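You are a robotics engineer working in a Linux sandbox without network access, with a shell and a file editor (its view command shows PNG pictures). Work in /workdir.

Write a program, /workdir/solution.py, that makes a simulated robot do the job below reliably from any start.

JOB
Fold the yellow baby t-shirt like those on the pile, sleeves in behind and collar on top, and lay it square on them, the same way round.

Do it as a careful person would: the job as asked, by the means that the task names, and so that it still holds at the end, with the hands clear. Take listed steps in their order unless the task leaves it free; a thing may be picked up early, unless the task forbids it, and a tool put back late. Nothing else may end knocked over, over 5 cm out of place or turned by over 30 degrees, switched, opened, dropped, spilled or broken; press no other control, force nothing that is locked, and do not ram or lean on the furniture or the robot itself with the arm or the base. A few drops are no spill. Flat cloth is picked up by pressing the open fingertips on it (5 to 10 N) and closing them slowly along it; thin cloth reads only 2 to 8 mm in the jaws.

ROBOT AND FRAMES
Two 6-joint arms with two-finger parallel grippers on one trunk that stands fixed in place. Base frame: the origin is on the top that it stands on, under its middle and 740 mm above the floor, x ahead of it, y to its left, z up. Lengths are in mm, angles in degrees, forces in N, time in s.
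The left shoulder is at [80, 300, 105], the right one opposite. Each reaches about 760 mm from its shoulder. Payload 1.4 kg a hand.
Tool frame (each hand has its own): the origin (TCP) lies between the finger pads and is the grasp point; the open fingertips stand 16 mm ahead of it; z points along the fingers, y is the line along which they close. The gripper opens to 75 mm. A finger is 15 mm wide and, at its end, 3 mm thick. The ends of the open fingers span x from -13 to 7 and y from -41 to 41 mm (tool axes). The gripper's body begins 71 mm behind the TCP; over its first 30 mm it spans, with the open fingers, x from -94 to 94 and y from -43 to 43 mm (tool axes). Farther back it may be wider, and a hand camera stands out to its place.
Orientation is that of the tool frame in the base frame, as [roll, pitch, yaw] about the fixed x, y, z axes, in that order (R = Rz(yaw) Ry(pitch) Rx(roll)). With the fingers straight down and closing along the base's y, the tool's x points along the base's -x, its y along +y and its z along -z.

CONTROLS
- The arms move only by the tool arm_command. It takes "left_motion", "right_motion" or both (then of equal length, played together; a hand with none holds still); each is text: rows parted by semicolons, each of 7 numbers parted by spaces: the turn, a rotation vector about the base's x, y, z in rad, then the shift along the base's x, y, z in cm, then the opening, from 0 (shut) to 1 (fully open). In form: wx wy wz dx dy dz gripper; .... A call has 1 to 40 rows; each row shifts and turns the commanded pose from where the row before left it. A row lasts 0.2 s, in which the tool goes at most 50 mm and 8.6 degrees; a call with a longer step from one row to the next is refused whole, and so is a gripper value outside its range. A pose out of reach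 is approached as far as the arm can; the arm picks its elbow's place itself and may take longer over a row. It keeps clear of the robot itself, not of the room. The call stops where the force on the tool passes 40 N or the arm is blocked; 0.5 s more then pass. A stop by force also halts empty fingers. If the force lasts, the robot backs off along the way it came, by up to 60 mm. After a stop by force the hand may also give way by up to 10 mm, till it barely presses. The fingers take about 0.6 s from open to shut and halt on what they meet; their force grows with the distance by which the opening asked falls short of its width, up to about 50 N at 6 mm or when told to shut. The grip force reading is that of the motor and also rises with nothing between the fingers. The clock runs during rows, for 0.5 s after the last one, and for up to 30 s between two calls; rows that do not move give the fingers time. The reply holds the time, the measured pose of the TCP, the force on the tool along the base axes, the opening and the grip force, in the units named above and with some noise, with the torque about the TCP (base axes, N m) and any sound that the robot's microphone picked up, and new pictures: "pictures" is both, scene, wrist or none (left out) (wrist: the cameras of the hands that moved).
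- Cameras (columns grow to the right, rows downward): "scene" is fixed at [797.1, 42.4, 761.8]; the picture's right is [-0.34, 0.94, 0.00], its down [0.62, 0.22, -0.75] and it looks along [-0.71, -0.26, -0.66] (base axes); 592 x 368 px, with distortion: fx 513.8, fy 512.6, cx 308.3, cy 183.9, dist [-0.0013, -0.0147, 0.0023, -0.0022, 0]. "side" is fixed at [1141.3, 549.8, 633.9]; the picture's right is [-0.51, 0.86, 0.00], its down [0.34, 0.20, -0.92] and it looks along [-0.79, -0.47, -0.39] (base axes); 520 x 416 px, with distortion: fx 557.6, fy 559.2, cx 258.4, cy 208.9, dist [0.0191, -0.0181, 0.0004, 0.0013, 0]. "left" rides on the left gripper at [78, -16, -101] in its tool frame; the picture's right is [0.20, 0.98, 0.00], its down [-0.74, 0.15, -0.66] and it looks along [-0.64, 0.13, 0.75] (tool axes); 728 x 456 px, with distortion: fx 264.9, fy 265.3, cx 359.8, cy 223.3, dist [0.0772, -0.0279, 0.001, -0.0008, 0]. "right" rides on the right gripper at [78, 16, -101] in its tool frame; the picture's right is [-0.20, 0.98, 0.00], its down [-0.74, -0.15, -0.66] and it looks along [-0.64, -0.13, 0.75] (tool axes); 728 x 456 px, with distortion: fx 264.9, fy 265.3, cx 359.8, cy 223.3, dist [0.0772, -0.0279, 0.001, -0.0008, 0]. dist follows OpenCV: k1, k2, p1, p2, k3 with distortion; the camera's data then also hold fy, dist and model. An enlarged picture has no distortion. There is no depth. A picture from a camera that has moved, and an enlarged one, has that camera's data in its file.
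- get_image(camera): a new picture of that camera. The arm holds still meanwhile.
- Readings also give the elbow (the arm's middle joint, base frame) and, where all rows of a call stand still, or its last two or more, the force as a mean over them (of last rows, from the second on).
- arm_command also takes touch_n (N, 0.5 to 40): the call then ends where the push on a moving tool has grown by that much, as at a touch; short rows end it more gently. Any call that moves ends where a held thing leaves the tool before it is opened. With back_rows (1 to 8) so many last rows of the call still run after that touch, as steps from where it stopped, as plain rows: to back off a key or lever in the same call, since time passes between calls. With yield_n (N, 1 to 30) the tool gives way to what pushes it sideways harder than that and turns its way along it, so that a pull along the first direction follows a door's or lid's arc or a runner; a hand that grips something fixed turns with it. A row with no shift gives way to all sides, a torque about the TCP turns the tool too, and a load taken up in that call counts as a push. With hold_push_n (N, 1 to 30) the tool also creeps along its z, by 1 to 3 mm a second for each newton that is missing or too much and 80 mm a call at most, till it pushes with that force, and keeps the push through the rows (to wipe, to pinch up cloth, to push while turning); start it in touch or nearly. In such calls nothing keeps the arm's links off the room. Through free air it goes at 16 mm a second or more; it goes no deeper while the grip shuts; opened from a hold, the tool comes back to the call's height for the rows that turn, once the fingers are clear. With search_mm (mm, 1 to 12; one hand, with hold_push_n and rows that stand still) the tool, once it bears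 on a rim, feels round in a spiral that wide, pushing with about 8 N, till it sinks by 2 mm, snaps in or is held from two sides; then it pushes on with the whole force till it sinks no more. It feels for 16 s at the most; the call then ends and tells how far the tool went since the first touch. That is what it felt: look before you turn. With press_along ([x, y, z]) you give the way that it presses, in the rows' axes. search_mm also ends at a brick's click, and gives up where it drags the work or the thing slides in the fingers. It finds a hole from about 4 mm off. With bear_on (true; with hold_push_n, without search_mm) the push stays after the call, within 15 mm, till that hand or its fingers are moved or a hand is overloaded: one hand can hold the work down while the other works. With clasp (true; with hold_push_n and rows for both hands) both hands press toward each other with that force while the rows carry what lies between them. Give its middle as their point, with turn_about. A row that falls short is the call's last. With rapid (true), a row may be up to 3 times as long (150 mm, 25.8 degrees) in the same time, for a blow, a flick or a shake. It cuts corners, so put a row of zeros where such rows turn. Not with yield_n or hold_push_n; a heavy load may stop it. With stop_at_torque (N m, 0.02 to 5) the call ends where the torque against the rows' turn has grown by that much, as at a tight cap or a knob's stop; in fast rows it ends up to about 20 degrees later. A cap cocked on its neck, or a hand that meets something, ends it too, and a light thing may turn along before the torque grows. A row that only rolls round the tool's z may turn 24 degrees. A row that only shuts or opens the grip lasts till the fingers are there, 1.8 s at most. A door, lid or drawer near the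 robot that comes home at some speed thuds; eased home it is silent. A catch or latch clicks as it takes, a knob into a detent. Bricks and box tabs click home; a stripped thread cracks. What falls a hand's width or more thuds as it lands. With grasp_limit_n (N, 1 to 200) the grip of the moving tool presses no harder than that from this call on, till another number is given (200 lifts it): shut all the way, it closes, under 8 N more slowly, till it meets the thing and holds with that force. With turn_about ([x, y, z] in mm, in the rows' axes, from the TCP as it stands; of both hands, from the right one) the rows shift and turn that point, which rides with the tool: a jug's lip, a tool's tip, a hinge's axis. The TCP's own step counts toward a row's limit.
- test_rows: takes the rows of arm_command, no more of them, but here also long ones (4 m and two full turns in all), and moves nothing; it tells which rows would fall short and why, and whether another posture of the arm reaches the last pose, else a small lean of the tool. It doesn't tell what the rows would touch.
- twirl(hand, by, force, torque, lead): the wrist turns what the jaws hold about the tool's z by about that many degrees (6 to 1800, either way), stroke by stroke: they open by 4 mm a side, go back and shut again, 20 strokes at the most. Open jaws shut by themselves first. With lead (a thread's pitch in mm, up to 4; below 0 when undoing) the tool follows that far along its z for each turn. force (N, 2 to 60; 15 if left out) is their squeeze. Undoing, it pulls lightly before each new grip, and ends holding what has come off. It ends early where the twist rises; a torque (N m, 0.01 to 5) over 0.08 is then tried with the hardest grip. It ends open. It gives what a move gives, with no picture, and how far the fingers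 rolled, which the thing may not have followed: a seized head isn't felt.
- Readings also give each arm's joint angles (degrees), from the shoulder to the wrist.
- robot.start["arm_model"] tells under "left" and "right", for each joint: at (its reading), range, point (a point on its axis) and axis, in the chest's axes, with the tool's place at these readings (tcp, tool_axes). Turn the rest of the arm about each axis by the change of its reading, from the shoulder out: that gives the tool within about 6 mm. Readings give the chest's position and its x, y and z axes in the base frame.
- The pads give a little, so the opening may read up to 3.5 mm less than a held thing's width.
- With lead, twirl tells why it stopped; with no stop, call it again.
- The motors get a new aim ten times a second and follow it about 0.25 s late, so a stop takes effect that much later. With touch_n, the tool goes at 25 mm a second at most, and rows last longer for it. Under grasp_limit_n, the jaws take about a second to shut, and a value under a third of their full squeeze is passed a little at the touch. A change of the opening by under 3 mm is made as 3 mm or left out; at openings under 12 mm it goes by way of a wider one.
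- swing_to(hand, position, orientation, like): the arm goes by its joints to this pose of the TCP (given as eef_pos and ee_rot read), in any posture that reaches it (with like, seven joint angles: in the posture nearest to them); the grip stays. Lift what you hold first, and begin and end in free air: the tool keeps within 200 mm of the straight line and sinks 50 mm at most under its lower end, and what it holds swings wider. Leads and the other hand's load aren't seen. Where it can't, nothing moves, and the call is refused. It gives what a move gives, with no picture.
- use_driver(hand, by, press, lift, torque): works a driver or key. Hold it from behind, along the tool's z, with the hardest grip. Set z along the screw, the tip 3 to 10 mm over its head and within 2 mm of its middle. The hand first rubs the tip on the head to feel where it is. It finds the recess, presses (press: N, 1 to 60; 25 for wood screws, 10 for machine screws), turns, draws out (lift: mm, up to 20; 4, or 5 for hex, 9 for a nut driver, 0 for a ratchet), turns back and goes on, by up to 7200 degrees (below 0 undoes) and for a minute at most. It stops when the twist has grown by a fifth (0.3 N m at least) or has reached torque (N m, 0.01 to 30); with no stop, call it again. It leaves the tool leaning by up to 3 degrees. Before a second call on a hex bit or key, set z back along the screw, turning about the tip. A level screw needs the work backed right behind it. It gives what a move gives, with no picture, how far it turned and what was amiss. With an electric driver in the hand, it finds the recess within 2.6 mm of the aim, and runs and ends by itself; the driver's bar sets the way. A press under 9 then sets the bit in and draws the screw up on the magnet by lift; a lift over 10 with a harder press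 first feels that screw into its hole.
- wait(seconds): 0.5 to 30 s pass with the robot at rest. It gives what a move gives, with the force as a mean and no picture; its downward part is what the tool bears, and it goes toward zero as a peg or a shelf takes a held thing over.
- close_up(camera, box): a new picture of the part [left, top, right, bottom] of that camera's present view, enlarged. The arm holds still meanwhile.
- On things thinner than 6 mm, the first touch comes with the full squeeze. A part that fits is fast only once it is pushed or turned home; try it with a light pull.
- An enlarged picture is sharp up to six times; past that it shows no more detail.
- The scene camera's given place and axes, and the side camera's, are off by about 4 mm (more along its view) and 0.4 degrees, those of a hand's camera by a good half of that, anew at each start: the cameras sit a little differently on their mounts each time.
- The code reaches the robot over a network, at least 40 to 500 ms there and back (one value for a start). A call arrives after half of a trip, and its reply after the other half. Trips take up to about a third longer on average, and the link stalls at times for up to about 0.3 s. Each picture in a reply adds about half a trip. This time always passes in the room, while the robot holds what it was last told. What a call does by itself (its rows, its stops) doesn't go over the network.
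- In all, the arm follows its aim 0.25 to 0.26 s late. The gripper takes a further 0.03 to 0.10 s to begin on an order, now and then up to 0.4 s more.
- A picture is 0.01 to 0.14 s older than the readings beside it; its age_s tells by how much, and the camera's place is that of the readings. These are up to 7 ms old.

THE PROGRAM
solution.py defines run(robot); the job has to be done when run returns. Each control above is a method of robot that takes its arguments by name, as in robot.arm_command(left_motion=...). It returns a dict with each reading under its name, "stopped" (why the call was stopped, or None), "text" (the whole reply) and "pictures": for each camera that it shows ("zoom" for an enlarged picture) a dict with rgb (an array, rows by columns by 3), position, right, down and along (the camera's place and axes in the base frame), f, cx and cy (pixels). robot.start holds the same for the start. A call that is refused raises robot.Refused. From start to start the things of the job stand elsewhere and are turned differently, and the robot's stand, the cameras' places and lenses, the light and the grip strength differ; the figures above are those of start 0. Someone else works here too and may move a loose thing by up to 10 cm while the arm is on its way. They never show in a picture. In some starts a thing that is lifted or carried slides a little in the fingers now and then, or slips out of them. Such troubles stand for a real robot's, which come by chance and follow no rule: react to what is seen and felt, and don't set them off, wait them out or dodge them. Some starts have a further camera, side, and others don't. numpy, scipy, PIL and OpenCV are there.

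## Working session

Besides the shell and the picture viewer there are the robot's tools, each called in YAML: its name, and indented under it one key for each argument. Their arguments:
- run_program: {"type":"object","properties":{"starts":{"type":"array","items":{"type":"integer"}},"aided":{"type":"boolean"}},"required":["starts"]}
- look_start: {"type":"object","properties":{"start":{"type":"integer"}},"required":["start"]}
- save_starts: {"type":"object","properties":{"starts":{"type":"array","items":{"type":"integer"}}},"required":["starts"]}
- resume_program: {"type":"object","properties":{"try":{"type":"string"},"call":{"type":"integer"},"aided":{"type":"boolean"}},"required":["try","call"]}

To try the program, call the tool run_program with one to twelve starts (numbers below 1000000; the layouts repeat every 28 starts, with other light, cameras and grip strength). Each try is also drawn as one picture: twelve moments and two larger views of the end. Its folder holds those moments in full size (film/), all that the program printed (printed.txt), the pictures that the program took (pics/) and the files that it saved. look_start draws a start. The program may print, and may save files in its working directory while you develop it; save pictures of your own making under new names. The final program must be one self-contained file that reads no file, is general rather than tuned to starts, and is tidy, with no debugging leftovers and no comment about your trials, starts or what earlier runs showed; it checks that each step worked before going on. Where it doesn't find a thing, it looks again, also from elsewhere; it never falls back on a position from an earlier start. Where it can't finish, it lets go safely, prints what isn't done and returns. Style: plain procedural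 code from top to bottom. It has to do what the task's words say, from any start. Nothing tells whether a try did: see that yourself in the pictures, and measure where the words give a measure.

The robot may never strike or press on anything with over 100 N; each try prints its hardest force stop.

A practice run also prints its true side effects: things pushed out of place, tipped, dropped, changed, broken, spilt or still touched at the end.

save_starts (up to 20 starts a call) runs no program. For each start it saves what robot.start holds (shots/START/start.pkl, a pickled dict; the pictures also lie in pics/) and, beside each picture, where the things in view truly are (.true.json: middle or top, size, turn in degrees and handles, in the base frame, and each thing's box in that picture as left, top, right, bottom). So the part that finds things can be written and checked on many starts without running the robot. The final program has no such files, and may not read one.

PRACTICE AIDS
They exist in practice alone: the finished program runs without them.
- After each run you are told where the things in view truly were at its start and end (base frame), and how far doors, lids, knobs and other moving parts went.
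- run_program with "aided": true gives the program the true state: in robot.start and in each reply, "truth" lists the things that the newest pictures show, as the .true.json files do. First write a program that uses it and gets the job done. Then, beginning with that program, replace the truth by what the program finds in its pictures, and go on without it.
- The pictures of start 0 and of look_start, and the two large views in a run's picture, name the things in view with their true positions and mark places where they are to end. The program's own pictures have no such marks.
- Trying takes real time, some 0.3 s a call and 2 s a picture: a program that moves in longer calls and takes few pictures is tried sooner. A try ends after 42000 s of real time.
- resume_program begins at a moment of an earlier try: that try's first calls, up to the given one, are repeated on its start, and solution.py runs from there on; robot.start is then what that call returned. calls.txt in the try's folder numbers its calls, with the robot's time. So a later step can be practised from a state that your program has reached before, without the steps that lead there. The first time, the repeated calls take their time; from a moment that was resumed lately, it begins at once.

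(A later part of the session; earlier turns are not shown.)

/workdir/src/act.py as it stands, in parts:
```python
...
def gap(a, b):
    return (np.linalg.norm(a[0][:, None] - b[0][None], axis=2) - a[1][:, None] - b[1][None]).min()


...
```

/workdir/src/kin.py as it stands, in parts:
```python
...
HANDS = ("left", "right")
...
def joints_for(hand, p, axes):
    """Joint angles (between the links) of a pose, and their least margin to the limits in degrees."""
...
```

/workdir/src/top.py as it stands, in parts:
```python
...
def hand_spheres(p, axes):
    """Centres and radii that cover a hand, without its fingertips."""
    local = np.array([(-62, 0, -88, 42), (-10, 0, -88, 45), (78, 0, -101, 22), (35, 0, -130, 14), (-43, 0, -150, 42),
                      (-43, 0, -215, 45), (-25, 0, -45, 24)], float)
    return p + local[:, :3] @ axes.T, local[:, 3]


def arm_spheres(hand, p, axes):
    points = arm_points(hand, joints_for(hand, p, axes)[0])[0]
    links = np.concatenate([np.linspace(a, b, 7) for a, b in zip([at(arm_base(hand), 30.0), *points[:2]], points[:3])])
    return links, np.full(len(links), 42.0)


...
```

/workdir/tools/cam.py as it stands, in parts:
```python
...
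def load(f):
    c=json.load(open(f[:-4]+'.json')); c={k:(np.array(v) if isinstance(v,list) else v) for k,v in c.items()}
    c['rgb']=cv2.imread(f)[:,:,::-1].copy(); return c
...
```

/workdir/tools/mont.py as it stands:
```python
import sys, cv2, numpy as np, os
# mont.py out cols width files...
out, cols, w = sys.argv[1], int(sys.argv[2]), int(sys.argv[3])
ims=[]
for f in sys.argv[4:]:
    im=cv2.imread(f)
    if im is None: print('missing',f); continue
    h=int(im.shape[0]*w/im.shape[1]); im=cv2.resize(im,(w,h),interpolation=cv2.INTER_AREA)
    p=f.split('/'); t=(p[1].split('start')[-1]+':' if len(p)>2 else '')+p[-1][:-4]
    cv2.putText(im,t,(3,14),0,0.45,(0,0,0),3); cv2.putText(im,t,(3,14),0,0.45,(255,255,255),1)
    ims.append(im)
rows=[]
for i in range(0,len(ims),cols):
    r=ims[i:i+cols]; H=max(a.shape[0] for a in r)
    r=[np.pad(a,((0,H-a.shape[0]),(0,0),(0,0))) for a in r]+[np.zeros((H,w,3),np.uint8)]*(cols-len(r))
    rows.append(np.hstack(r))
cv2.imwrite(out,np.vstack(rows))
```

```bash
cd /workdir; for s in 0 1 2 3 4 5 6 7 8 9 10 14; do awk -v s=$s '/^time_s/{t=$2} /^left_eef_pos/{l=$0} /^right_eef_pos/{r=$0} /^right_joint/{rj=$0} /^left_joint/{lj=$0} /out of reach|stopped|sound/{print s, t, substr($0,1,200); if ($0 ~ /out of reach/) {if ($0 ~ /^right/) print "       ", r, rj; else print "       ", l, lj}}' runs/008_start$s/replies.txt | grep -v "changed by as much" | sed 's/out of reach, approached as far as the arm can//; s/(the readings are.*//; s/; the commanded.*//'; done
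```

```text
0 22.4 stopped in row 3 (right hand): the force on the tool passed its limit at 48 N 
0 74.3 stopped in row 2 (left hand): the held thing left the tool
0 119.4 right hand : row 1 (row 1: the arm can't take that pose from this posture; short by 0.0 mm and 3.0 degrees)
        right_eef_pos: [223.6, -240.5, 32.7] right_joint angles: [40.0, -43.1, 0.0, 156.6, 41.4, 98.5, -53.8]
0 121.1 right hand : row 3 (row 3: the arm would meet the robot's body; short by 20.0 mm and 12.0 degrees)
        right_eef_pos: [210.5, -239.4, 53.3] right_joint angles: [30.7, -44.8, 0.0, 150.3, 48.6, 89.2, -38.3]
0 123.7 left hand : row 2 (row 2: the arm would meet the other arm; short by 5.0 mm and 3.0 degrees)
        left_eef_pos: [228.6, -34.6, 128.8] left_joint angles: [63.3, 19.9, 0.0, 79.4, 67.3, 88.1, -7.6]
0 127.6 stopped in row 3 (left hand): the force on the tool passed its limit at 44 N 
0 137.2 left hand : row 4 (row 4: the arm would meet the other arm; short by 10.0 mm and 2.0 degrees)
        left_eef_pos: [228.6, -33.8, 69.8] left_joint angles: [65.1, 20.8, 0.0, 91.7, 55.1, 89.6, -18.2]
0 137.2 right hand : row 4 (row 4: the arm would meet the other arm; short by 10.0 mm and 5.0 degrees)
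        right_eef_pos: [235.5, -208.5, 66.3] right_joint angles: [34.9, -29.8, 0.0, 140.6, 50.0, 86.0, -57.3]
0 147.6 right hand : row 18 (row 18: the arm would meet the other arm; short by 13.0 mm and 1.0 degrees)
        right_eef_pos: [218.8, -212.7, 38.3] right_joint angles: [41.5, -32.1, 0.0, 148.6, 44.5, 92.1, -50.3]
2 145.3 right hand : row 17 (row 17: the arm would meet the other arm; short by 3.0 mm and 4.0 degrees)
        right_eef_pos: [208.5, -254.9, 153.0] right_joint angles: [34.2, -26.3, 0.0, 118.5, 82.1, 93.5, -54.4]
2 167.9 stopped in row 3 (right hand): the arm was blocked (arm near the robot's body)
2 169.4 right hand : row 2 (row 2: the arm would meet the robot's body; short by 18.0 mm and 11.0 degrees)
        right_eef_pos: [181.0, -239.0, 52.0] right_joint angles: [44.9, -41.4, 0.0, 148.3, 56.8, 96.0, -34.5]
3 49.6 stopped in row 6 (right hand): the held thing left the tool
4 89.1 stopped in row 3 (right hand): the force on the tool passed its limit at 50 N 
4 105.9 right hand : row 1 (row 1: the arm can't take that pose from this posture; short by 0.0 mm and 5.0 degrees)
        right_eef_pos: [229.7, -299.1, 32.3] right_joint angles: [22.7, -48.9, 0.0, 159.4, 44.5, 98.2, -70.3]
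4 107.5 right hand : row 5 (row 5: the arm would meet the robot's body; short by 8.0 mm and 4.0 degrees)
        right_eef_pos: [222.0, -282.1, 111.3] right_joint angles: [4.1, -46.9, 0.0, 138.4, 58.4, 79.8, -32.4]
4 119.6 stopped in row 3 (left hand): the held thing left the tool
4 132.4 right hand : row 1 (row 1: the arm can't take that pose from this posture; short by 0.0 mm and 5.0 degrees)
        right_eef_pos: [199.1, -231.9, 31.5] right_joint angles: [48.1, -47.3, 0.0, 157.3, 45.9, 99.4, -45.0]
4 133.8 right hand : row 1 (row 1: the arm would meet the robot's body; short by 5.0 mm and 4.0 degrees)
        right_eef_pos: [183.9, -238.0, 33.4] right_joint angles: [45.2, -51.4, 0.0, 156.6, 50.9, 95.6, -40.0]
6 67.7 stopped in row 2 (left hand): the held thing left the tool
6 119.3 left hand : row 17 (row 17: the arm would meet the other arm; short by 8.0 mm and 5.0 degrees)
        left_eef_pos: [193.4, 5.4, 163.5] left_joint angles: [66.3, 21.4, 0.0, 70.0, 87.9, 87.2, -15.7]
6 119.3 right hand : row 17 (row 17: the arm would meet the other arm; short by 8.0 mm and 9.0 degrees)
        right_eef_pos: [182.1, -247.5, 159.6] right_joint angles: [35.0, -24.0, 0.0, 115.3, 87.4, 89.8, -38.8]
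6 135.8 right hand : row 15 (row 15: the arm would meet the robot's body; short by 7.0 mm and 0.0 degrees)
        right_eef_pos: [172.1, -232.0, 37.5] right_joint angles: [49.1, -37.5, 0.0, 149.9, 55.3, 95.0, -36.5]
7 73.2 stopped in row 5 (left hand): the held thing left the tool
7 93.7 right hand : row 18 (row 18: the arm would meet the other arm; short by 4.0 mm and 3.0 degrees)
        right_eef_pos: [319.7, -112.1, 167.8] right_joint angles: [40.4, 6.3, 0.0, 87.6, 76.5, 85.1, -65.2]
7 105.7 left hand : row 3 (row 3: the arm would meet the other arm; short by 19.0 mm and 6.0 degrees)
        left_eef_pos: [196.8, 26.6, 71.8] left_joint angles: [63.6, -0.8, 0.0, 117.5, 43.1, 95.0, 17.4]
7 105.7 right hand : row 3 (row 3: the arm would meet the other arm; short by 11.0 mm and 3.0 degrees)
        right_eef_pos: [312.3, -72.8, 73.5] right_joint angles: [49.1, 3.0, 0.0, 114.9, 47.5, 89.4, -86.7]
7 120.1 right hand : row 17 (row 17: the arm would meet the robot's body; short by 15.0 mm and 1.0 degrees)
        right_eef_pos: [177.8, -216.5, 28.5] right_joint angles: [47.8, -37.4, 0.0, 151.8, 49.4, 91.4, -38.0]
7 130.0 right hand : row 14 (row 14: the arm would meet the other arm; short by 9.0 mm and 8.0 degrees)
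        right_eef_pos: [196.6, -192.8, 178.6] right_joint angles: [37.1, -20.6, 0.0, 108.1, 81.5, 84.9, -15.2]
7 147.4 right hand : row 2 (row 2: the arm would meet the other arm; short by 8.0 mm and 3.0 degrees)
        right_eef_pos: [169.4, -188.7, 49.4] right_joint angles: [42.9, -38.7, 0.0, 147.4, 51.9, 77.8, -40.9]
7 160.0 right hand : row 19 (row 19: the arm would meet the robot's body; short by 22.0 mm and 1.0 degrees)
        right_eef_pos: [182.3, -210.5, 28.4] right_joint angles: [48.2, -35.3, 0.0, 151.0, 47.8, 91.6, -37.2]
8 36.7 stopped in row 3 (right hand): the force on the tool passed its limit at 44 N 
8 63.7 stopped in row 3 (right hand): the held thing left the tool
8 74.6 left hand : row 1 (row 1: the arm can't take that pose from this posture; short by 0.0 mm and 3.0 degrees)
        left_eef_pos: [202.2, 47.6, 32.3] left_joint angles: [65.6, -4.6, 0.0, 131.6, 29.9, 91.7, -27.7]
8 82.8 left hand : row 15 (row 15: the arm would meet the other arm; short by 8.0 mm and 5.0 degrees)
        left_eef_pos: [325.3, -56.1, 180.0] left_joint angles: [54.3, 30.5, 0.0, 53.2, 74.6, 85.6, -27.9]
8 82.8 right hand : row 15 (row 15: the arm would meet the other arm; short by 3.0 mm and 3.0 degrees)
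        right_eef_pos: [311.8, -204.9, 154.9] right_joint angles: [25.7, -1.3, 0.0, 98.4, 74.6, 87.8, -43.3]
8 94.3 left hand : row 3 (row 3: the arm would meet the other arm; short by 18.0 mm and 6.0 degrees)
        left_eef_pos: [339.3, -85.9, 49.2] left_joint angles: [51.6, 28.8, 0.0, 88.2, 35.8, 72.1, -45.9]
8 94.3 right hand : row 3 (row 3: the arm would meet the other arm; short by 18.0 mm and 6.0 degrees)
        right_eef_pos: [314.7, -199.3, 48.1] right_joint angles: [15.1, -10.9, 0.0, 133.7, 35.6, 67.7, -52.2]
8 94.3 stopped in row 3 (left hand): the arm was blocked (arm near the other arm)
8 102.9 right hand : row 13 (row 13: the arm would meet the other arm; short by 17.0 mm and 1.0 degrees)
        right_eef_pos: [337.0, -188.0, 141.8] right_joint angles: [31.0, -9.0, 0.0, 111.3, 56.9, 92.8, -61.1]
10 145.9 left hand : row 16 (row 16: the arm would meet the other arm; short by 18.0 mm and 12.0 degrees)
        left_eef_pos: [219.9, 23.8, 164.9] left_joint angles: [62.1, 11.2, 0.0, 82.2, 77.3, 87.6, -25.6]
10 174.0 left hand : row 17 (row 17: joint 4, 6 at its end (1 is at the shoulder); short by 27.0 mm and 8.0 degrees)
        left_eef_pos: [293.4, 24.1, 511.1] left_joint angles: [34.5, 9.7, 0.0, 24.2, 85.9, 69.6, 116.3]
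14 14.8 left hand : row 5 (row 5: joint 4 at its end (1 is at the shoulder); short by 11.0 mm and 2.0 degrees)
        left_eef_pos: [357.2, 100.8, 419.6] left_joint angles: [19.0, 5.7, 0.0, 43.0, 87.2, 72.7, 94.4]
14 42.1 left hand : row 9 (row 9: joint 4 at its end (1 is at the shoulder); short by 11.0 mm and 2.0 degrees)
        left_eef_pos: [323.4, 41.7, 453.8] left_joint angles: [28.7, 8.7, 0.0, 35.0, 87.9, 68.3, 109.1]
14 72.7 stopped in row 2 (left hand): the force on the tool passed its limit at 45 N 
14 86.8 left hand : row 9 (row 9: joint 4 at its end (1 is at the shoulder); short by 7.0 mm and 1.0 degrees)
        left_eef_pos: [367.0, 45.8, 326.3] left_joint angles: [45.0, 19.3, 0.0, 37.9, 86.0, 92.9, -41.1]
14 98.1 left hand : row 1 (row 1: joint 4 at its end (1 is at the shoulder); short by 7.0 mm and 4.0 degrees)
        left_eef_pos: [313.6, 16.1, 449.3] left_joint angles: [31.9, 11.0, 0.0, 34.3, 87.1, 65.6, 108.4]
14 99.2 right hand : row 2 (row 2: joint 4 at its end (1 is at the shoulder); short by 16.0 mm and 8.0 degrees)
        right_eef_pos: [313.8, -222.8, 379.5] right_joint angles: [-10.0, -12.9, 0.0, 69.6, 87.6, 59.6, 71.6]
14 100.1 right hand : row 1 (row 1: joint 4 at its end (1 is at the shoulder); short by 10.0 mm and 5.0 degrees)
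        right_eef_pos: [310.7, -223.0, 371.0] right_joint angles: [-10.6, -13.3, 0.0, 71.8, 87.5, 58.4, 68.3]
14 104.2 right hand : row 5 (row 5: joint 4 at its end (1 is at the shoulder); short by 18.0 mm and 10.0 degrees)
        right_eef_pos: [282.2, -224.6, 295.2] right_joint angles: [-8.6, -13.4, 0.0, 84.6, 87.3, 56.6, 25.9]
14 105.0 left hand : row 1 (row 1: joint 4 at its end (1 is at the shoulder); short by 8.0 mm and 5.0 degrees)
        left_eef_pos: [288.5, -9.5, 291.2] left_joint angles: [35.7, 21.6, 0.0, 49.9, 87.2, 53.3, 31.8]
14 105.0 right hand : row 1 (row 1: joint 4 at its end (1 is at the shoulder); short by 8.0 mm and 6.0 degrees)
        right_eef_pos: [281.9, -224.0, 295.1] right_joint angles: [-8.3, -13.4, 0.0, 84.4, 87.4, 56.6, 25.3]
14 106.0 left hand : row 1 (row 1: joint 4 at its end (1 is at the shoulder); short by 7.0 mm and 3.0 degrees)
        left_eef_pos: [292.6, -10.7, 290.0] left_joint angles: [36.1, 22.6, 0.0, 47.9, 87.5, 54.7, 30.1]
14 106.0 right hand : row 1 (row 1: joint 4 at its end (1 is at the shoulder); short by 6.0 mm and 4.0 degrees)
        right_eef_pos: [286.0, -222.6, 296.4] right_joint angles: [-6.8, -11.9, 0.0, 82.3, 87.7, 57.5, 22.7]
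14 107.4 left hand : row 2 (row 2: joint 4 at its end (1 is at the shoulder); short by 24.0 mm and 0.0 degrees)
        left_eef_pos: [291.4, -8.9, 288.0] left_joint angles: [36.1, 22.2, 0.0, 48.8, 87.5, 55.1, 30.0]
14 107.4 right hand : row 2 (row 2: joint 4 at its end (1 is at the shoulder); short by 30.0 mm and 0.0 degrees)
        right_eef_pos: [286.4, -222.4, 296.8] right_joint angles: [-6.4, -11.8, 0.0, 82.0, 87.7, 57.9, 22.6]
14 108.9 left hand : row 4 (row 4: joint 4 at its end (1 is at the shoulder); short by 11.0 mm and 4.0 degrees)
        left_eef_pos: [304.8, -4.5, 381.3] left_joint angles: [33.4, 16.4, 0.0, 39.3, 87.1, 60.0, 72.8]
14 111.5 left hand : row 5 (row 5: joint 4 at its end (1 is at the shoulder); short by 12.0 mm and 7.0 degrees)
        left_eef_pos: [279.9, -20.5, 279.8] left_joint angles: [43.6, 21.3, 0.0, 47.2, 87.4, 70.5, 36.6]
14 125.3 left hand : row 6 (row 6: joint 4 at its end (1 is at the shoulder); short by 20.0 mm and 2.0 degrees)
        left_eef_pos: [301.4, -15.8, 214.1] left_joint angles: [57.5, 26.1, 0.0, 51.5, 86.7, 91.6, -42.1]
14 129.9 left hand : row 13 (row 13: joint 4 at its end (1 is at the shoulder); short by 10.0 mm and 1.0 degrees)
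        left_eef_pos: [336.2, 42.1, 269.8] left_joint angles: [49.7, 18.2, 0.0, 50.7, 87.4, 94.7, -43.4]
14 138.5 left hand : row 13 (row 13: joint 4 at its end (1 is at the shoulder); short by 11.0 mm and 3.0 degrees)
        left_eef_pos: [298.6, -7.3, 388.7] left_joint angles: [37.8, 13.7, 0.0, 39.0, 87.3, 70.6, 84.0]
```

```bash
cd /workdir; for s in 0 2 5 6 9 7; do echo $s $(ls runs/008_start$s/pics/*.png | grep -v "left\|right" | xargs -n1 basename); done; python3 - <<'E'
import pickle
for s in [0,1,2,3,4,5,6,7,8,9,10,14,19,23]:
    st=pickle.load(open(f'shots/{s}/start.pkl','rb'))
    m=st['arm_model']
    if s==0: print(m['left'])
    j=m['left']['joints'] if isinstance(m['left'],dict) and 'joints' in m['left'] else m['left']
    print(s,[x['range'] for x in j], st['chest position'])
E
```

```text
0 000_scene.png 000_side.png 016_side.png 028_side.png 042_side.png 056_side.png 071_side.png
2 000_scene.png 000_side.png 017_side.png 029_side.png 044_side.png 057_side.png 070_side.png
5 000_scene.png 000_side.png 017_side.png 030_side.png 045_side.png 061_side.png 075_side.png
6 000_scene.png 000_side.png 017_side.png 030_side.png 044_side.png 060_side.png 074_side.png
9 000_scene.png 000_side.png 015_side.png 027_side.png 041_side.png 054_side.png 067_side.png
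7 000_scene.png 000_side.png 017_side.png 030_side.png 044_side.png 060_side.png 075_side.png
{'at': [0.27, 24.69, 0.0, 74.54, 80.29, 89.53, 0.82], 'range': [[-148.0, 173.0], [-88.0, 118.0], [0.0, 0.0], [2.0, 175.0], [-88.0, 88.0], [2.0, 178.0], [-118.0, 118.0]], 'point': [[60.0, 300.0, -40.9], [80.0, 299.9, 0.0], [80.0, 299.9, 0.0], [190.3, 299.4, 239.9], [441.7, 298.2, 259.8], [481.8, 298.0, 186.2], [442.6, 297.9, 150.5]], 'axis': [[0.0, 0.0, -1.0], [0.0047, 1.0, 0.0], [0.0, 0.0, 0.0], [0.0047, 1.0, 0.0], [0.0047, 1.0, 0.0], [1.0, -0.0047, 0.0084], [-0.0084, 0.0083, 0.9999]], 'slides': [False, False, False, False, False, False, False], 'tcp': [399.7, 296.4, 19.2], 'tool_axes': [[-0.9999, -0.0096, -0.0083], [-0.0095, 0.9999, -0.0084], [0.0084, -0.0083, -0.9999]]}Traceback (most recent call last):
  File "<stdin>", line 7, in <module>
TypeError: string indices must be integers, not 'str'
```

```bash
cd /workdir; python3 - <<'E'
import pickle,numpy as np
np.set_printoptions(precision=1,suppress=True,linewidth=200)
for s in [0,1,2,3,7,14,19,23,28]:
    st=pickle.load(open(f'shots/{s}/start.pkl','rb'))
    m=st['arm_model']['left']
    P=np.array(m['point'])
    print(s,m['range'], np.linalg.norm(np.diff(P,axis=0),axis=1), P[0], np.array(m['at']))
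E
python3 tools/mont.py view/m1.png 5 400 runs/008_start0/pics/0{16,28,42,56,71}_side.png runs/008_start2/pics/0{17,29,44,57,70}_side.png runs/008_start5/pics/0{17,30,45,61,75}_side.png runs/008_start6/pics/0{17,30,44,60,74}_side.png runs/008_start9/pics/0{15,27,41,54,67}_side.png
```

```text
0 [[-148.0, 173.0], [-88.0, 118.0], [0.0, 0.0], [2.0, 175.0], [-88.0, 88.0], [2.0, 178.0], [-118.0, 118.0]] [ 45.5   0.  264.  252.2  83.8  53. ] [ 60.  300.  -40.9] [ 0.3 24.7  0.  74.5 80.3 89.5  0.8]
1 [[-148.0, 173.0], [-88.0, 118.0], [0.0, 0.0], [2.0, 175.0], [-88.0, 88.0], [2.0, 178.0], [-118.0, 118.0]] [ 45.5   0.  264.  252.3  83.8  53. ] [ 60.  300.  -40.9] [ 0.3 24.6  0.  76.8 78.3 89.6  0.7]
2 [[-148.0, 173.0], [-88.0, 118.0], [0.0, 0.0], [2.0, 175.0], [-88.0, 88.0], [2.0, 178.0], [-118.0, 118.0]] [ 45.5   0.  264.1 252.2  83.9  52.9] [ 60.  300.  -40.9] [ 0.2 24.8  0.  72.8 82.  89.5  0.7]
3 [[-148.0, 173.0], [-88.0, 118.0], [0.0, 0.0], [2.0, 175.0], [-88.0, 88.0], [2.0, 178.0], [-118.0, 118.0]] [ 45.5   0.  264.  252.3  83.9  53. ] [ 60.  300.  -40.9] [ 0.3 24.7  0.  73.  81.8 89.5  0.8]
7 [[-148.0, 173.0], [-88.0, 118.0], [0.0, 0.0], [2.0, 175.0], [-88.0, 88.0], [2.0, 178.0], [-118.0, 118.0]] [ 45.5   0.  264.1 252.2  83.9  53. ] [ 60.  300.  -40.9] [ 0.2 24.8  0.  73.1 81.7 89.5  0.6]
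14 [[-148.0, 173.0], [-88.0, 118.0], [0.0, 0.0], [2.0, 175.0], [-88.0, 88.0], [2.0, 178.0], [-118.0, 118.0]] [ 45.5   0.  264.  252.2  83.8  53. ] [ 60.  300.  -40.9] [ 0.3 25.   0.  71.1 84.  89.5  0.8]
19 [[-148.0, 173.0], [-88.0, 118.0], [0.0, 0.0], [2.0, 175.0], [-88.0, 88.0], [2.0, 178.0], [-118.0, 118.0]] [ 45.5   0.  264.  252.3  83.9  53. ] [ 60.  300.  -40.9] [ 0.3 24.5  0.  77.  78.1 89.6  0.7]
23 [[-148.0, 173.0], [-88.0, 118.0], [0.0, 0.0], [2.0, 175.0], [-88.0, 88.0], [2.0, 178.0], [-118.0, 118.0]] [ 45.5   0.  264.  252.3  83.8  53. ] [ 60.  300.  -40.9] [ 0.3 24.9  0.  72.7 82.5 89.5  0.8]
28 [[-148.0, 173.0], [-88.0, 118.0], [0.0, 0.0], [2.0, 175.0], [-88.0, 88.0], [2.0, 178.0], [-118.0, 118.0]] [ 45.5   0.  264.  252.2  84.   53. ] [ 60.  300.  -40.9] [ 0.3 24.7  0.  74.6 80.2 89.5  0.8]
```

View /workdir/view/m1.png

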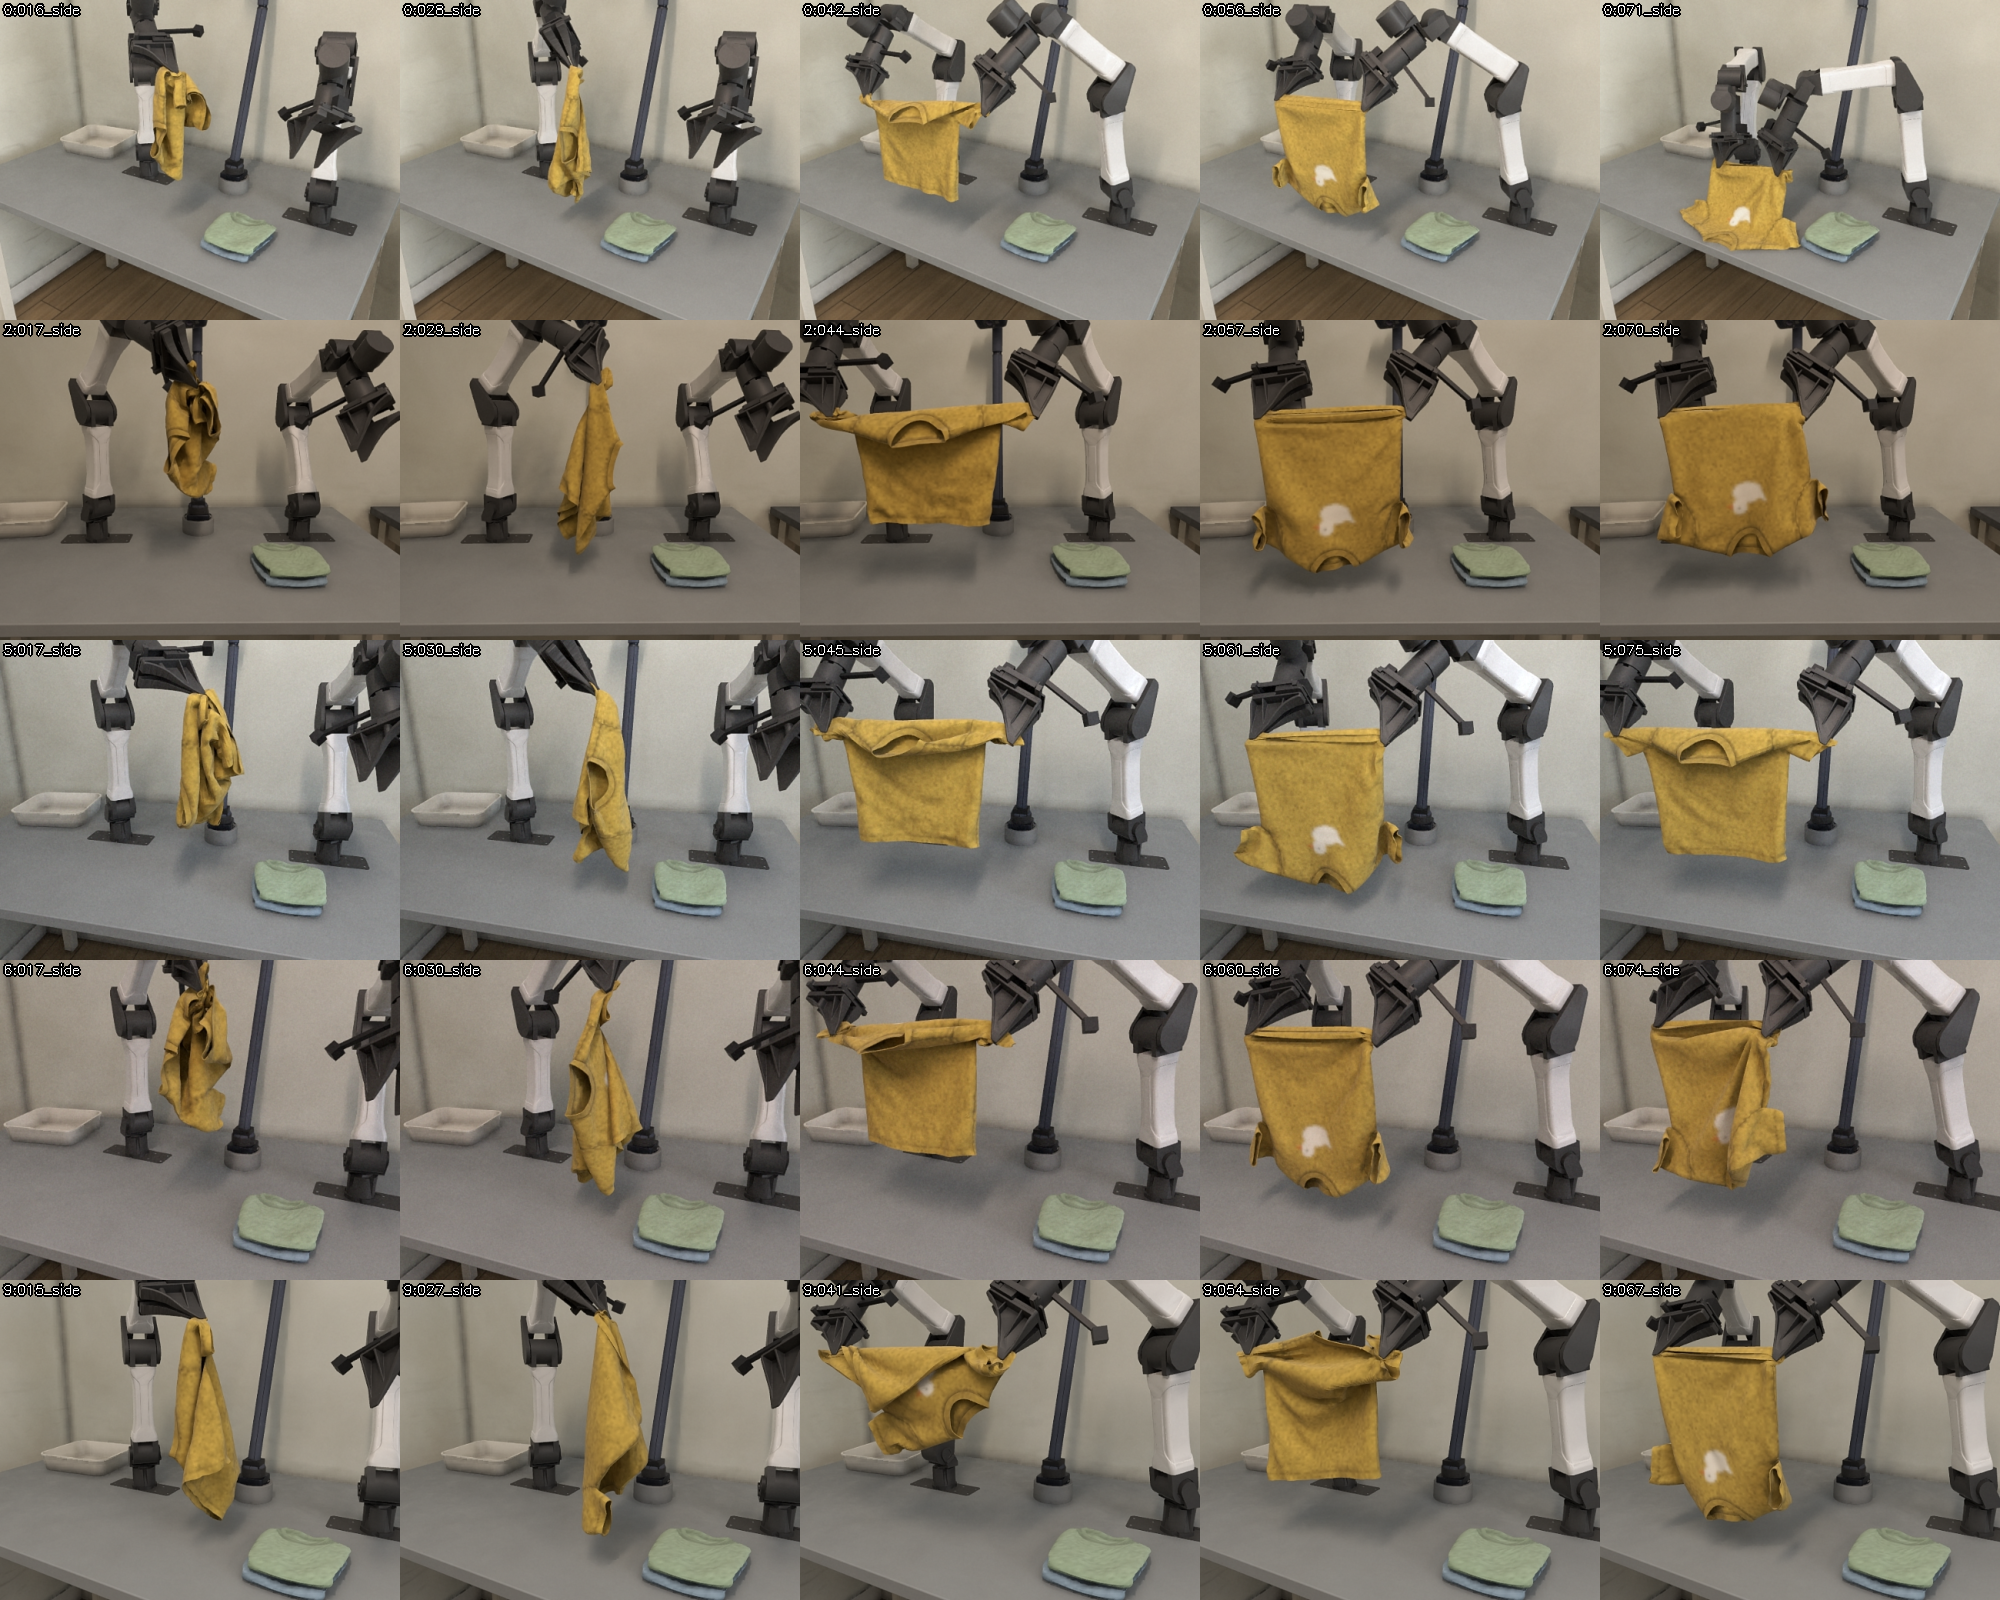

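```bash
cd /workdir; cat > /tmp/a.py <<'E'
import re,numpy as np
G={}
exec(''.join(open('/workdir/src/%s.py'%n).read() for n in ('kin','mot','vis','top','act')),G); globals().update(G)
np.set_printoptions(precision=1,suppress=True,linewidth=200)
for s in [0,1,2,3,4,5,6,7,8,9,10,14]:
    for blk in open(f'/workdir/runs/008_start{s}/replies.txt').read().split('time_s: ')[1:]:
        get=lambda k:np.array(eval(re.search(k+r': (\[.*\])',blk).group(1)))
        P={h:(get(h+'_eef_pos'),Rotation.from_euler('xyz',get(h+'_ee_rot'),degrees=True).as_matrix()) for h in HANDS}
        H={h:hand_spheres(*P[h]) for h in HANDS}; A={h:arm_spheres(h,*P[h]) for h in HANDS}
        g=gap(H['left'],H['right'])
        own={h:gap(H[h],(A[h][0][:12],A[h][1][:12])) for h in HANDS}
        why=re.findall(r'(\w+) hand out of reach.*: (the arm would meet.*|the arm can.t take.*)',blk)
        if why or g<15 or min(own.values())<10:
            print(s,blk[:5].strip(),'gap %.0f own %.0f %.0f'%(g,own['left'],own['right']),P['left'][0],P['right'][0],joints_for('right',*P['right'])[0],why)
E
python3 /tmp/a.py | cut -c1-250
```

```text
0 119.4 gap 83 own 136 32 [194.9  17.5  25.2] [ 223.6 -240.5   32.7] [ 39.4 -43.4 142.9  55.3  -8.2 -54.4] [('right', "the arm can't take that pose from this posture; short by 0.0 mm and 3.0 degrees)")]
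0 121.1 gap 95 own 155 22 [225.3 -20.7  98.8] [ 210.5 -239.4   53.3] [ 30.4 -45.1 136.7  62.5   0.9 -38.7] [('right', "the arm would meet the robot's body; short by 20.0 mm and 12.0 degrees)")]
0 123.7 gap 24 own 143 87 [228.6 -34.6 128.8] [ 230.8 -221.6  112.7] [ 33.4 -28.1 114.8  77.6   1.2 -48.8] [('left', 'the arm would meet the other arm; short by 5.0 mm and 3.0 degrees)')]
0 137.2 gap 11 own 166 74 [228.6 -33.8  69.8] [ 235.5 -208.5   66.3] [ 34.5 -29.9 126.9  63.9   4.1 -57.6] [('left', 'the arm would meet the other arm; short by 10.0 mm and 2.0 degrees)'), ('right', 'the arm would meet the other arm; short by 10.0 mm
0 147.6 gap 20 own 161 52 [201.8 -20.9  38.8] [ 218.8 -212.7   38.3] [ 41.2 -32.4 134.9  58.5  -2.  -50.6] [('right', 'the arm would meet the other arm; short by 13.0 mm and 1.0 degrees)')]
2 101.2 gap 188 own 104 9 [203.1  70.2  30. ] [ 195.9 -306.3   27.8] [-24.1 -44.9 141.7  68.8   3.8  66.2] []
2 145.3 gap 31 own 121 90 [196.8 -22.3 148.8] [ 208.5 -254.9  153. ] [ 33.8 -26.5 104.8  96.   -3.5 -54.9] [('right', 'the arm would meet the other arm; short by 3.0 mm and 4.0 degrees)')]
2 166.4 gap 83 own 129 5 [175.   16.4  30.7] [ 178.4 -244.3   31.9] [ 48.2 -43.7 140.3  68.4  -7.2 -46. ] []
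2 167.9 gap 89 own 126 -0 [173.4  18.9  31.3] [ 173.6 -251.3   31.4] [ 48.6 -43.6 140.3  70.3  -8.1 -44.2] []
2 169.4 gap 72 own 145 15 [196.4 -12.9  77. ] [ 181. -239.   52.] [ 44.5 -41.8 134.6  70.9  -5.9 -34.9] [('right', "the arm would meet the robot's body; short by 18.0 mm and 11.0 degrees)")]
4 105.9 gap 199 own 77 25 [191.2  80.4  25. ] [ 229.7 -299.1   32.3] [ 21.9 -49.2 145.6  58.4  -7.8 -71. ] [('right', "the arm can't take that pose from this posture; short by 0.0 mm and 5.0 degrees)")]
4 107.5 gap 207 own 161 21 [244.4  -0.2 164.7] [ 222.  -282.1  111.3] [  3.7 -47.3 124.8  72.3  10.4 -32.9] [('right', "the arm would meet the robot's body; short by 8.0 mm and 4.0 degrees)")]
4 130.0 gap 84 own 128 6 [169.2  12.5  28.6] [ 184.3 -236.    24.1] [ 47.7 -47.7 143.9  63.1  -6.5 -45.1] []
4 132.4 gap 82 own 124 15 [166.8  15.3  27.8] [ 199.1 -231.9   31.5] [ 47.5 -47.8 143.6  59.9  -9.2 -45.5] [('right', "the arm can't take that pose from this posture; short by 0.0 mm and 5.0 degrees)")]
4 133.8 gap 85 own 133 2 [178.6  -1.1  51.2] [ 183.9 -238.    33.4] [ 44.8 -51.8 142.9  64.8  -5.4 -40.4] [('right', "the arm would meet the robot's body; short by 5.0 mm and 4.0 degrees)")]
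6 119.3 gap 52 own 103 67 [193.4   5.4 163.5] [ 182.1 -247.5  159.6] [ 34.6 -24.2 101.6 101.3   0.3 -39.2] [('left', 'the arm would meet the other arm; short by 8.0 mm and 5.0 degrees)'), ('right', 'the arm would meet the other arm; short by 8.0 mm a
6 135.8 gap 59 own 135 13 [168.    5.9  24.4] [ 172.1 -232.    37.5] [ 48.8 -37.9 136.2  69.4  -4.8 -36.8] [('right', "the arm would meet the robot's body; short by 7.0 mm and 0.0 degrees)")]
7 93.7 gap 3 own 119 185 [195.3  23.7 176.9] [ 319.7 -112.1  167.8] [ 40.2   6.2  74.   90.3   4.9 -65.4] [('right', 'the arm would meet the other arm; short by 4.0 mm and 3.0 degrees)')]
7 105.7 gap -15 own 122 169 [196.8  26.6  71.8] [312.3 -72.8  73.5] [ 48.8   3.  101.1  61.3   0.8 -87. ] [('left', 'the arm would meet the other arm; short by 19.0 mm and 6.0 degrees)'), ('right', 'the arm would meet the other arm; short by 11.0 mm 
7 120.1 gap 37 own 151 20 [173.  -10.9  25.9] [ 177.8 -216.5   28.5] [ 47.4 -37.8 138.2  63.4  -1.3 -38.4] [('right', "the arm would meet the robot's body; short by 15.0 mm and 1.0 degrees)")]
7 130.0 gap 9 own 118 52 [189.2 -31.  179.8] [ 196.6 -192.8  178.6] [ 36.9 -20.9  94.5  95.4   5.1 -15.3] [('right', 'the arm would meet the other arm; short by 9.0 mm and 8.0 degrees)')]
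7 147.4 gap 7 own 159 18 [174.  -30.4  60.6] [ 169.4 -188.7   49.4] [ 42.5 -38.8 133.8  65.8  12.3 -41.4] [('right', 'the arm would meet the other arm; short by 8.0 mm and 3.0 degrees)')]
7 160.0 gap 26 own 156 21 [174.6 -16.   25.8] [ 182.3 -210.5   28.4] [ 47.6 -35.7 137.5  61.8  -1.4 -37.7] [('right', "the arm would meet the robot's body; short by 22.0 mm and 1.0 degrees)")]
8 73.0 gap 174 own 105 10 [195.2  54.8  28.4] [ 202.5 -290.3   24.4] [-20.7 -47.5 144.4  66.3   6.8  70.3] []
8 74.6 gap 172 own 111 12 [202.2  47.6  32.3] [ 207.2 -293.9   25.2] [-21.6 -47.8 144.6  64.8   7.   69.6] [('left', "the arm can't take that pose from this posture; short by 0.0 mm and 3.0 degrees)")]
8 82.8 gap -4 own 178 135 [325.3 -56.1 180. ] [ 311.8 -204.9  154.9] [ 25.5  -1.5  84.8  88.4   2.3 -43.6] [('left', 'the arm would meet the other arm; short by 8.0 mm and 5.0 degrees)'), ('right', 'the arm would meet the other arm; short by 3.0 mm a
8 94.3 gap 14 own 214 129 [339.3 -85.9  49.2] [ 314.7 -199.3   48.1] [ 14.7 -10.9 120.1  49.5  22.5 -52.7] [('left', 'the arm would meet the other arm; short by 18.0 mm and 6.0 degrees)'), ('right', 'the arm would meet the other arm; short by 18.0 mm
8 102.9 gap -16 own 213 170 [324.1 -48.4 139.6] [ 337.  -188.   141.8] [ 30.7  -9.2  97.7  70.7  -2.7 -61.4] [('right', 'the arm would meet the other arm; short by 17.0 mm and 1.0 degrees)')]
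8 104.5 gap -14 own 195 188 [328.1 -47.2 213.7] [ 343.3 -189.6  213.3] [ 30.4  -6.9  79.8  84.9  -3.7 -61.3] []
10 145.9 gap 42 own 125 55 [219.9  23.8 164.9] [ 163.2 -195.3  153.2] [ 54.3 -21.6 101.5  97.4  -0.8 -28.8] [('left', 'the arm would meet the other arm; short by 18.0 mm and 12.0 degrees)')]
```

```bash
cd /workdir; grep -v "^TRUTH\|^KEPT\|^pair" runs/008_start5/log.txt | sed -n 8,60p | cut -c1-200
```

```text
  t14.5 real45 n2 l [302  29 502] err[ 2 -1  2] F[0 0 0] w0.0 | r [ 328 -232  422] err[-1 -1  3] F[-1  1 -3] w0.0 {'rapid': True}  
  t17.3 real53 n7 l [326 309 291] err[-2 -7 -2] F[1 0 2] w59.9 | r [234 -22 148] err[0 2 2] F[0 0 1] w60.1 {'rapid': True}  
  t18.4 real59 n2 r [228 -27  78] err[-6 -3  2] F[1 0 1] w60.1   
  t19.7 real100 n2 r [228 -29  25] err[-7 -5  3] F[ 0 -1  5] w60.1   
  t28.1 real569 n8 r [229 -28  22] err[0 0 0] F[0 0 9] w2.5 {'hold_push_n': 7.0}  
  t30.6 real683 n9 r [297  -5 433] err[ 4  4 -6] F[-3 -1 -4] w2.3 {'rapid': True}  
  t32.2 real739 n4 r [300   3 446] err[ 7 12  8] F[0 0 0] w2.3 {'rapid': True}  
  t36.1 real896 n14 r [ 292 -360   28] err[ 2  9 -3] F[0 0 2] w2.3   
  t37.7 real959 n3 r [ 302 -364   94] err[12  4 -7] F[ 0  0 -1] w45.2   
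  t40.8 real975 n11 l [303  30 501] err[ 4 -1  1] F[ 1 -1  2] w0.0 | r [ 335 -228  416] err[ 6  3 -4] F[1 0 1] w0.0 {'rapid': True}  
  t44.2 real982 n10 l [326 312 292] err[-2 -4 -1] F[ 1 -1  2] w59.8 | r [ 238 -111  147] err[ 5  8 -1] F[0 0 0] w59.8 {'rapid': True}  
  t45.3 real985 n2 r [ 229 -120   76] err[-4 -1 -2] F[2 1 1] w59.8   
  t46.6 real1004 n2 r [ 235 -117   22] err[ 1  2 -2] F[0 0 2] w59.8   
  t54.6 real1357 n8 r [ 238 -120   19] err[0 0 0] F[-3 -3 10] w5.6 {'hold_push_n': 7.0}  
  t57.4 real1475 n10 r [293  -6 429] err[  2   2 -10] F[-1 -2 -4] w3.2 {'rapid': True}  
  t59.0 real1530 n4 r [299  -2 441] err[8 6 2] F[-1 -1 -3] w3.2 {'rapid': True}  
  t63.0 real1671 n14 r [ 289 -360   33] err[-1  9  2] F[0 0 1] w3.2   
  t64.6 real1720 n3 r [ 300 -363   98] err[10  6 -3] F[-1 -1  0] w45.4   
  t67.8 real1734 n11 l [302  29 500] err[ 2 -1 -1] F[0 0 0] w0.0 | r [ 333 -226  419] err[4 5 0] F[ 0  0 -1] w0.0 {'rapid': True}  
  t72.2 real1742 n14 l [279 -40 144] err[-3 -3  1] F[0 1 0] w60.1 | r [ 304 -361  148] err[6 9 0] F[0 0 1] w60.3 {'rapid': True}  
  t73.5 real1747 n2 l [280 -29  73] err[-2  9  0] F[ 2 -4  0] w60.1 | r [ 295 -358   78] err[-4 12  0] F[ 2 -1  0] w60.3   
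  t74.9 real1757 n2 l [281 -31  21] err[-2  7  2] F[1 1 1] w60.1 | r [ 296 -360   25] err[-3 10  1] F[ 0 -1  1] w60.3   
  t87.6 real2194 n8 l [281 -35  19] err[0 0 0] F[-2  0  8] w3.4 | r [ 296 -362   17] err[0 0 0] F[-1  0  8] w5.8 {'hold_push_n': 7.0}  
  t90.4 real2342 n9 l [382  42 354] err[ 4 -1 -6] F[-1  2 -3] w3.4 | r [ 388 -281  367] err[ 6 -4 -3] F[-2  0 -4] w5.6 {'rapid': True}  
  t92.9 real2464 n7 l [380  64 356] err[0 0 0] F[-2  2 -4] w3.4 | r [ 390 -306  369] err[0 0 0] F[1 1 2] w5.6 {'touch_n': 6.0} stopped in row 6 (left hand): the force on the tool changed by as much as
span 371.556969859357
  t94.5 real2543 n4 l [386  56 362] err[ 6 -8  6] F[0 0 0] w3.4 | r [ 396 -306  376] err[7 0 8] F[-1  0  0] w5.6 {'rapid': True}  
  t98.2 real2718 n13 l [193  69  28] err[1 2 0] F[ 1 -4 -1] w3.4 | r [ 200 -300   32] err[ 4 -2  1] F[0 2 0] w5.6   
  t100.0 real2775 n3 l [196  63  98] err[ 4 -4 -1] F[ 0 -1 -1] w45.5 | r [ 203 -304   99] err[ 7 -6 -2] F[ 0  1 -1] w44.5   
  t103.8 real2788 n15 l [301  33 502] err[2 3 2] F[-2  0 -3] w0.0 | r [ 332 -235  419] err[ 3 -4 -1] F[-2  0 -3] w0.0 {'rapid': True}  
  t109.1 real2799 n17 l [364  -3 144] err[-3  2  3] F[0 0 1] w59.8 | r [ 385 -239  147] err[-3 -1  0] F[0 0 0] w60.5 {'rapid': True}  
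  t110.4 real2803 n2 l [366   1  76] err[-1  6  4] F[1 0 0] w59.8 | r [ 382 -246   79] err[-5 -7  3] F[-1  0  0] w60.5   
  t111.8 real2813 n2 l [364   2  22] err[-3  7  5] F[-2 -1  2] w59.8 | r [ 384 -243   25] err[-4 -4  2] F[-1  1  1] w60.5   
  t120.0 real3158 n8 l [362  -1  20] err[0 0 0] F[ 0 -1  7] w3.2 | r [ 377 -242   18] err[0 0 0] F[-3  0  8] w5.8 {'hold_push_n': 7.0}  
  t122.3 real3265 n8 l [380 -14 347] err[  2  -2 -12] F[ 0  1 -2] w3.2 | r [ 386 -215  358] err[ 7  6 -9] F[ 0  0 -2] w3.2 {'rapid': True}  
  t125.2 real3362 n14 l [383  18 356] err[0 0 0] F[-1  1 -3] w3.2 | r [ 392 -250  362] err[0 0 0] F[0 0 2] w3.2 {'touch_n': 6.0} stopped in row 7 (left hand): the force on the tool changed by as much 
span 271.3283594251357
  t126.9 real3418 n4 l [390  14 358] err[ 6 -4  2] F[-2  1 -4] w3.2 | r [ 392 -250  364] err[0 0 1] F[-1 -1 -3] w3.2 {'rapid': True}  
  t131.1 real3569 n15 l [195  18  26] err[ 4  1 -1] F[ 2 -4  1] w3.2 | r [ 199 -244   32] err[6 5 2] F[1 1 0] w3.2   
  t132.9 real3628 n3 l [198  11  94] err[ 6 -6 -4] F[-1  0 -1] w45.0 | r [ 199 -245  100] err[6 4 0] F[ 1 -1 -1] w45.2   
  t137.1 real3650 n17 l [303  32 498] err[ 4  2 -2] F[ 1 -1  3] w0.0 | r [ 330 -234  420] err[ 2 -4  0] F[ 0  0 -1] w0.0 {'rapid': True}  
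  t141.8 real3659 n14 l [392  71 144] err[-3  1  1] F[-1  0  2] w60.3 | r [ 422 -283  149] err[0 1 3] F[0 0 1] w60.3 {'rapid': True}  
  t143.0 real3663 n2 l [392  77  77] err[-3  8  3] F[ 0 -1  1] w60.3 | r [ 417 -282   79] err[-5  2  3] F[0 0 1] w60.3   
  t144.4 real3674 n2 l [392  75  22] err[-3  6  3] F[0 0 1] w60.3 | r [ 417 -283   24] err[-5  0  2] F[0 0 1] w60.3   
  t157.4 real4213 n8 l [390  72  17] err[0 0 0] F[-3  0  8] w4.0 | r [ 412 -284   16] err[0 0 0] F[-2  0  9] w5.6 {'hold_push_n': 7.0}  
  t159.8 real4330 n8 l [380  53 349] err[  2  -2 -12] F[ 0  1 -1] w4.0 | r [ 395 -294  363] err[13 -5 -7] F[ 0  1 -1] w5.0 {'rapid': True}  
  t162.6 real4457 n6 l [384  79 356] err[0 0 0] F[-2  1 -5] w4.0 | r [ 392 -322  368] err[0 0 0] F[-2  0 -4] w5.0 {'touch_n': 6.0} stopped in row 6 (left hand): the force on the tool changed by as muc
span 402.60174601998796
  t164.3 real4532 n4 l [386  79 360] err[2 0 4] F[-2  0 -4] w4.0 | r [ 398 -322  368] err[6 0 1] F[-1  2 -4] w5.0 {'rapid': True}  
  t168.1 real4682 n13 l [194  87  31] err[2 5 1] F[ 1 -3  0] w4.0 | r [ 197 -316   31] err[ 1 -2 -1] F[1 2 1] w5.0   
  t170.1 real4737 n3 l [196  81  97] err[ 4 -2 -3] F[ 0  0 -2] w45.4 | r [ 202 -319   98] err[ 6 -5 -3] F[ 1 -1 -1] w45.0   
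  t173.8 real4745 n15 l [300  34 502] err[1 3 2] F[-1  0 -4] w0.0 | r [ 329 -235  419] err[ 0 -4  0] F[ 0 -1  2] w0.0 {'rapid': True}  
```

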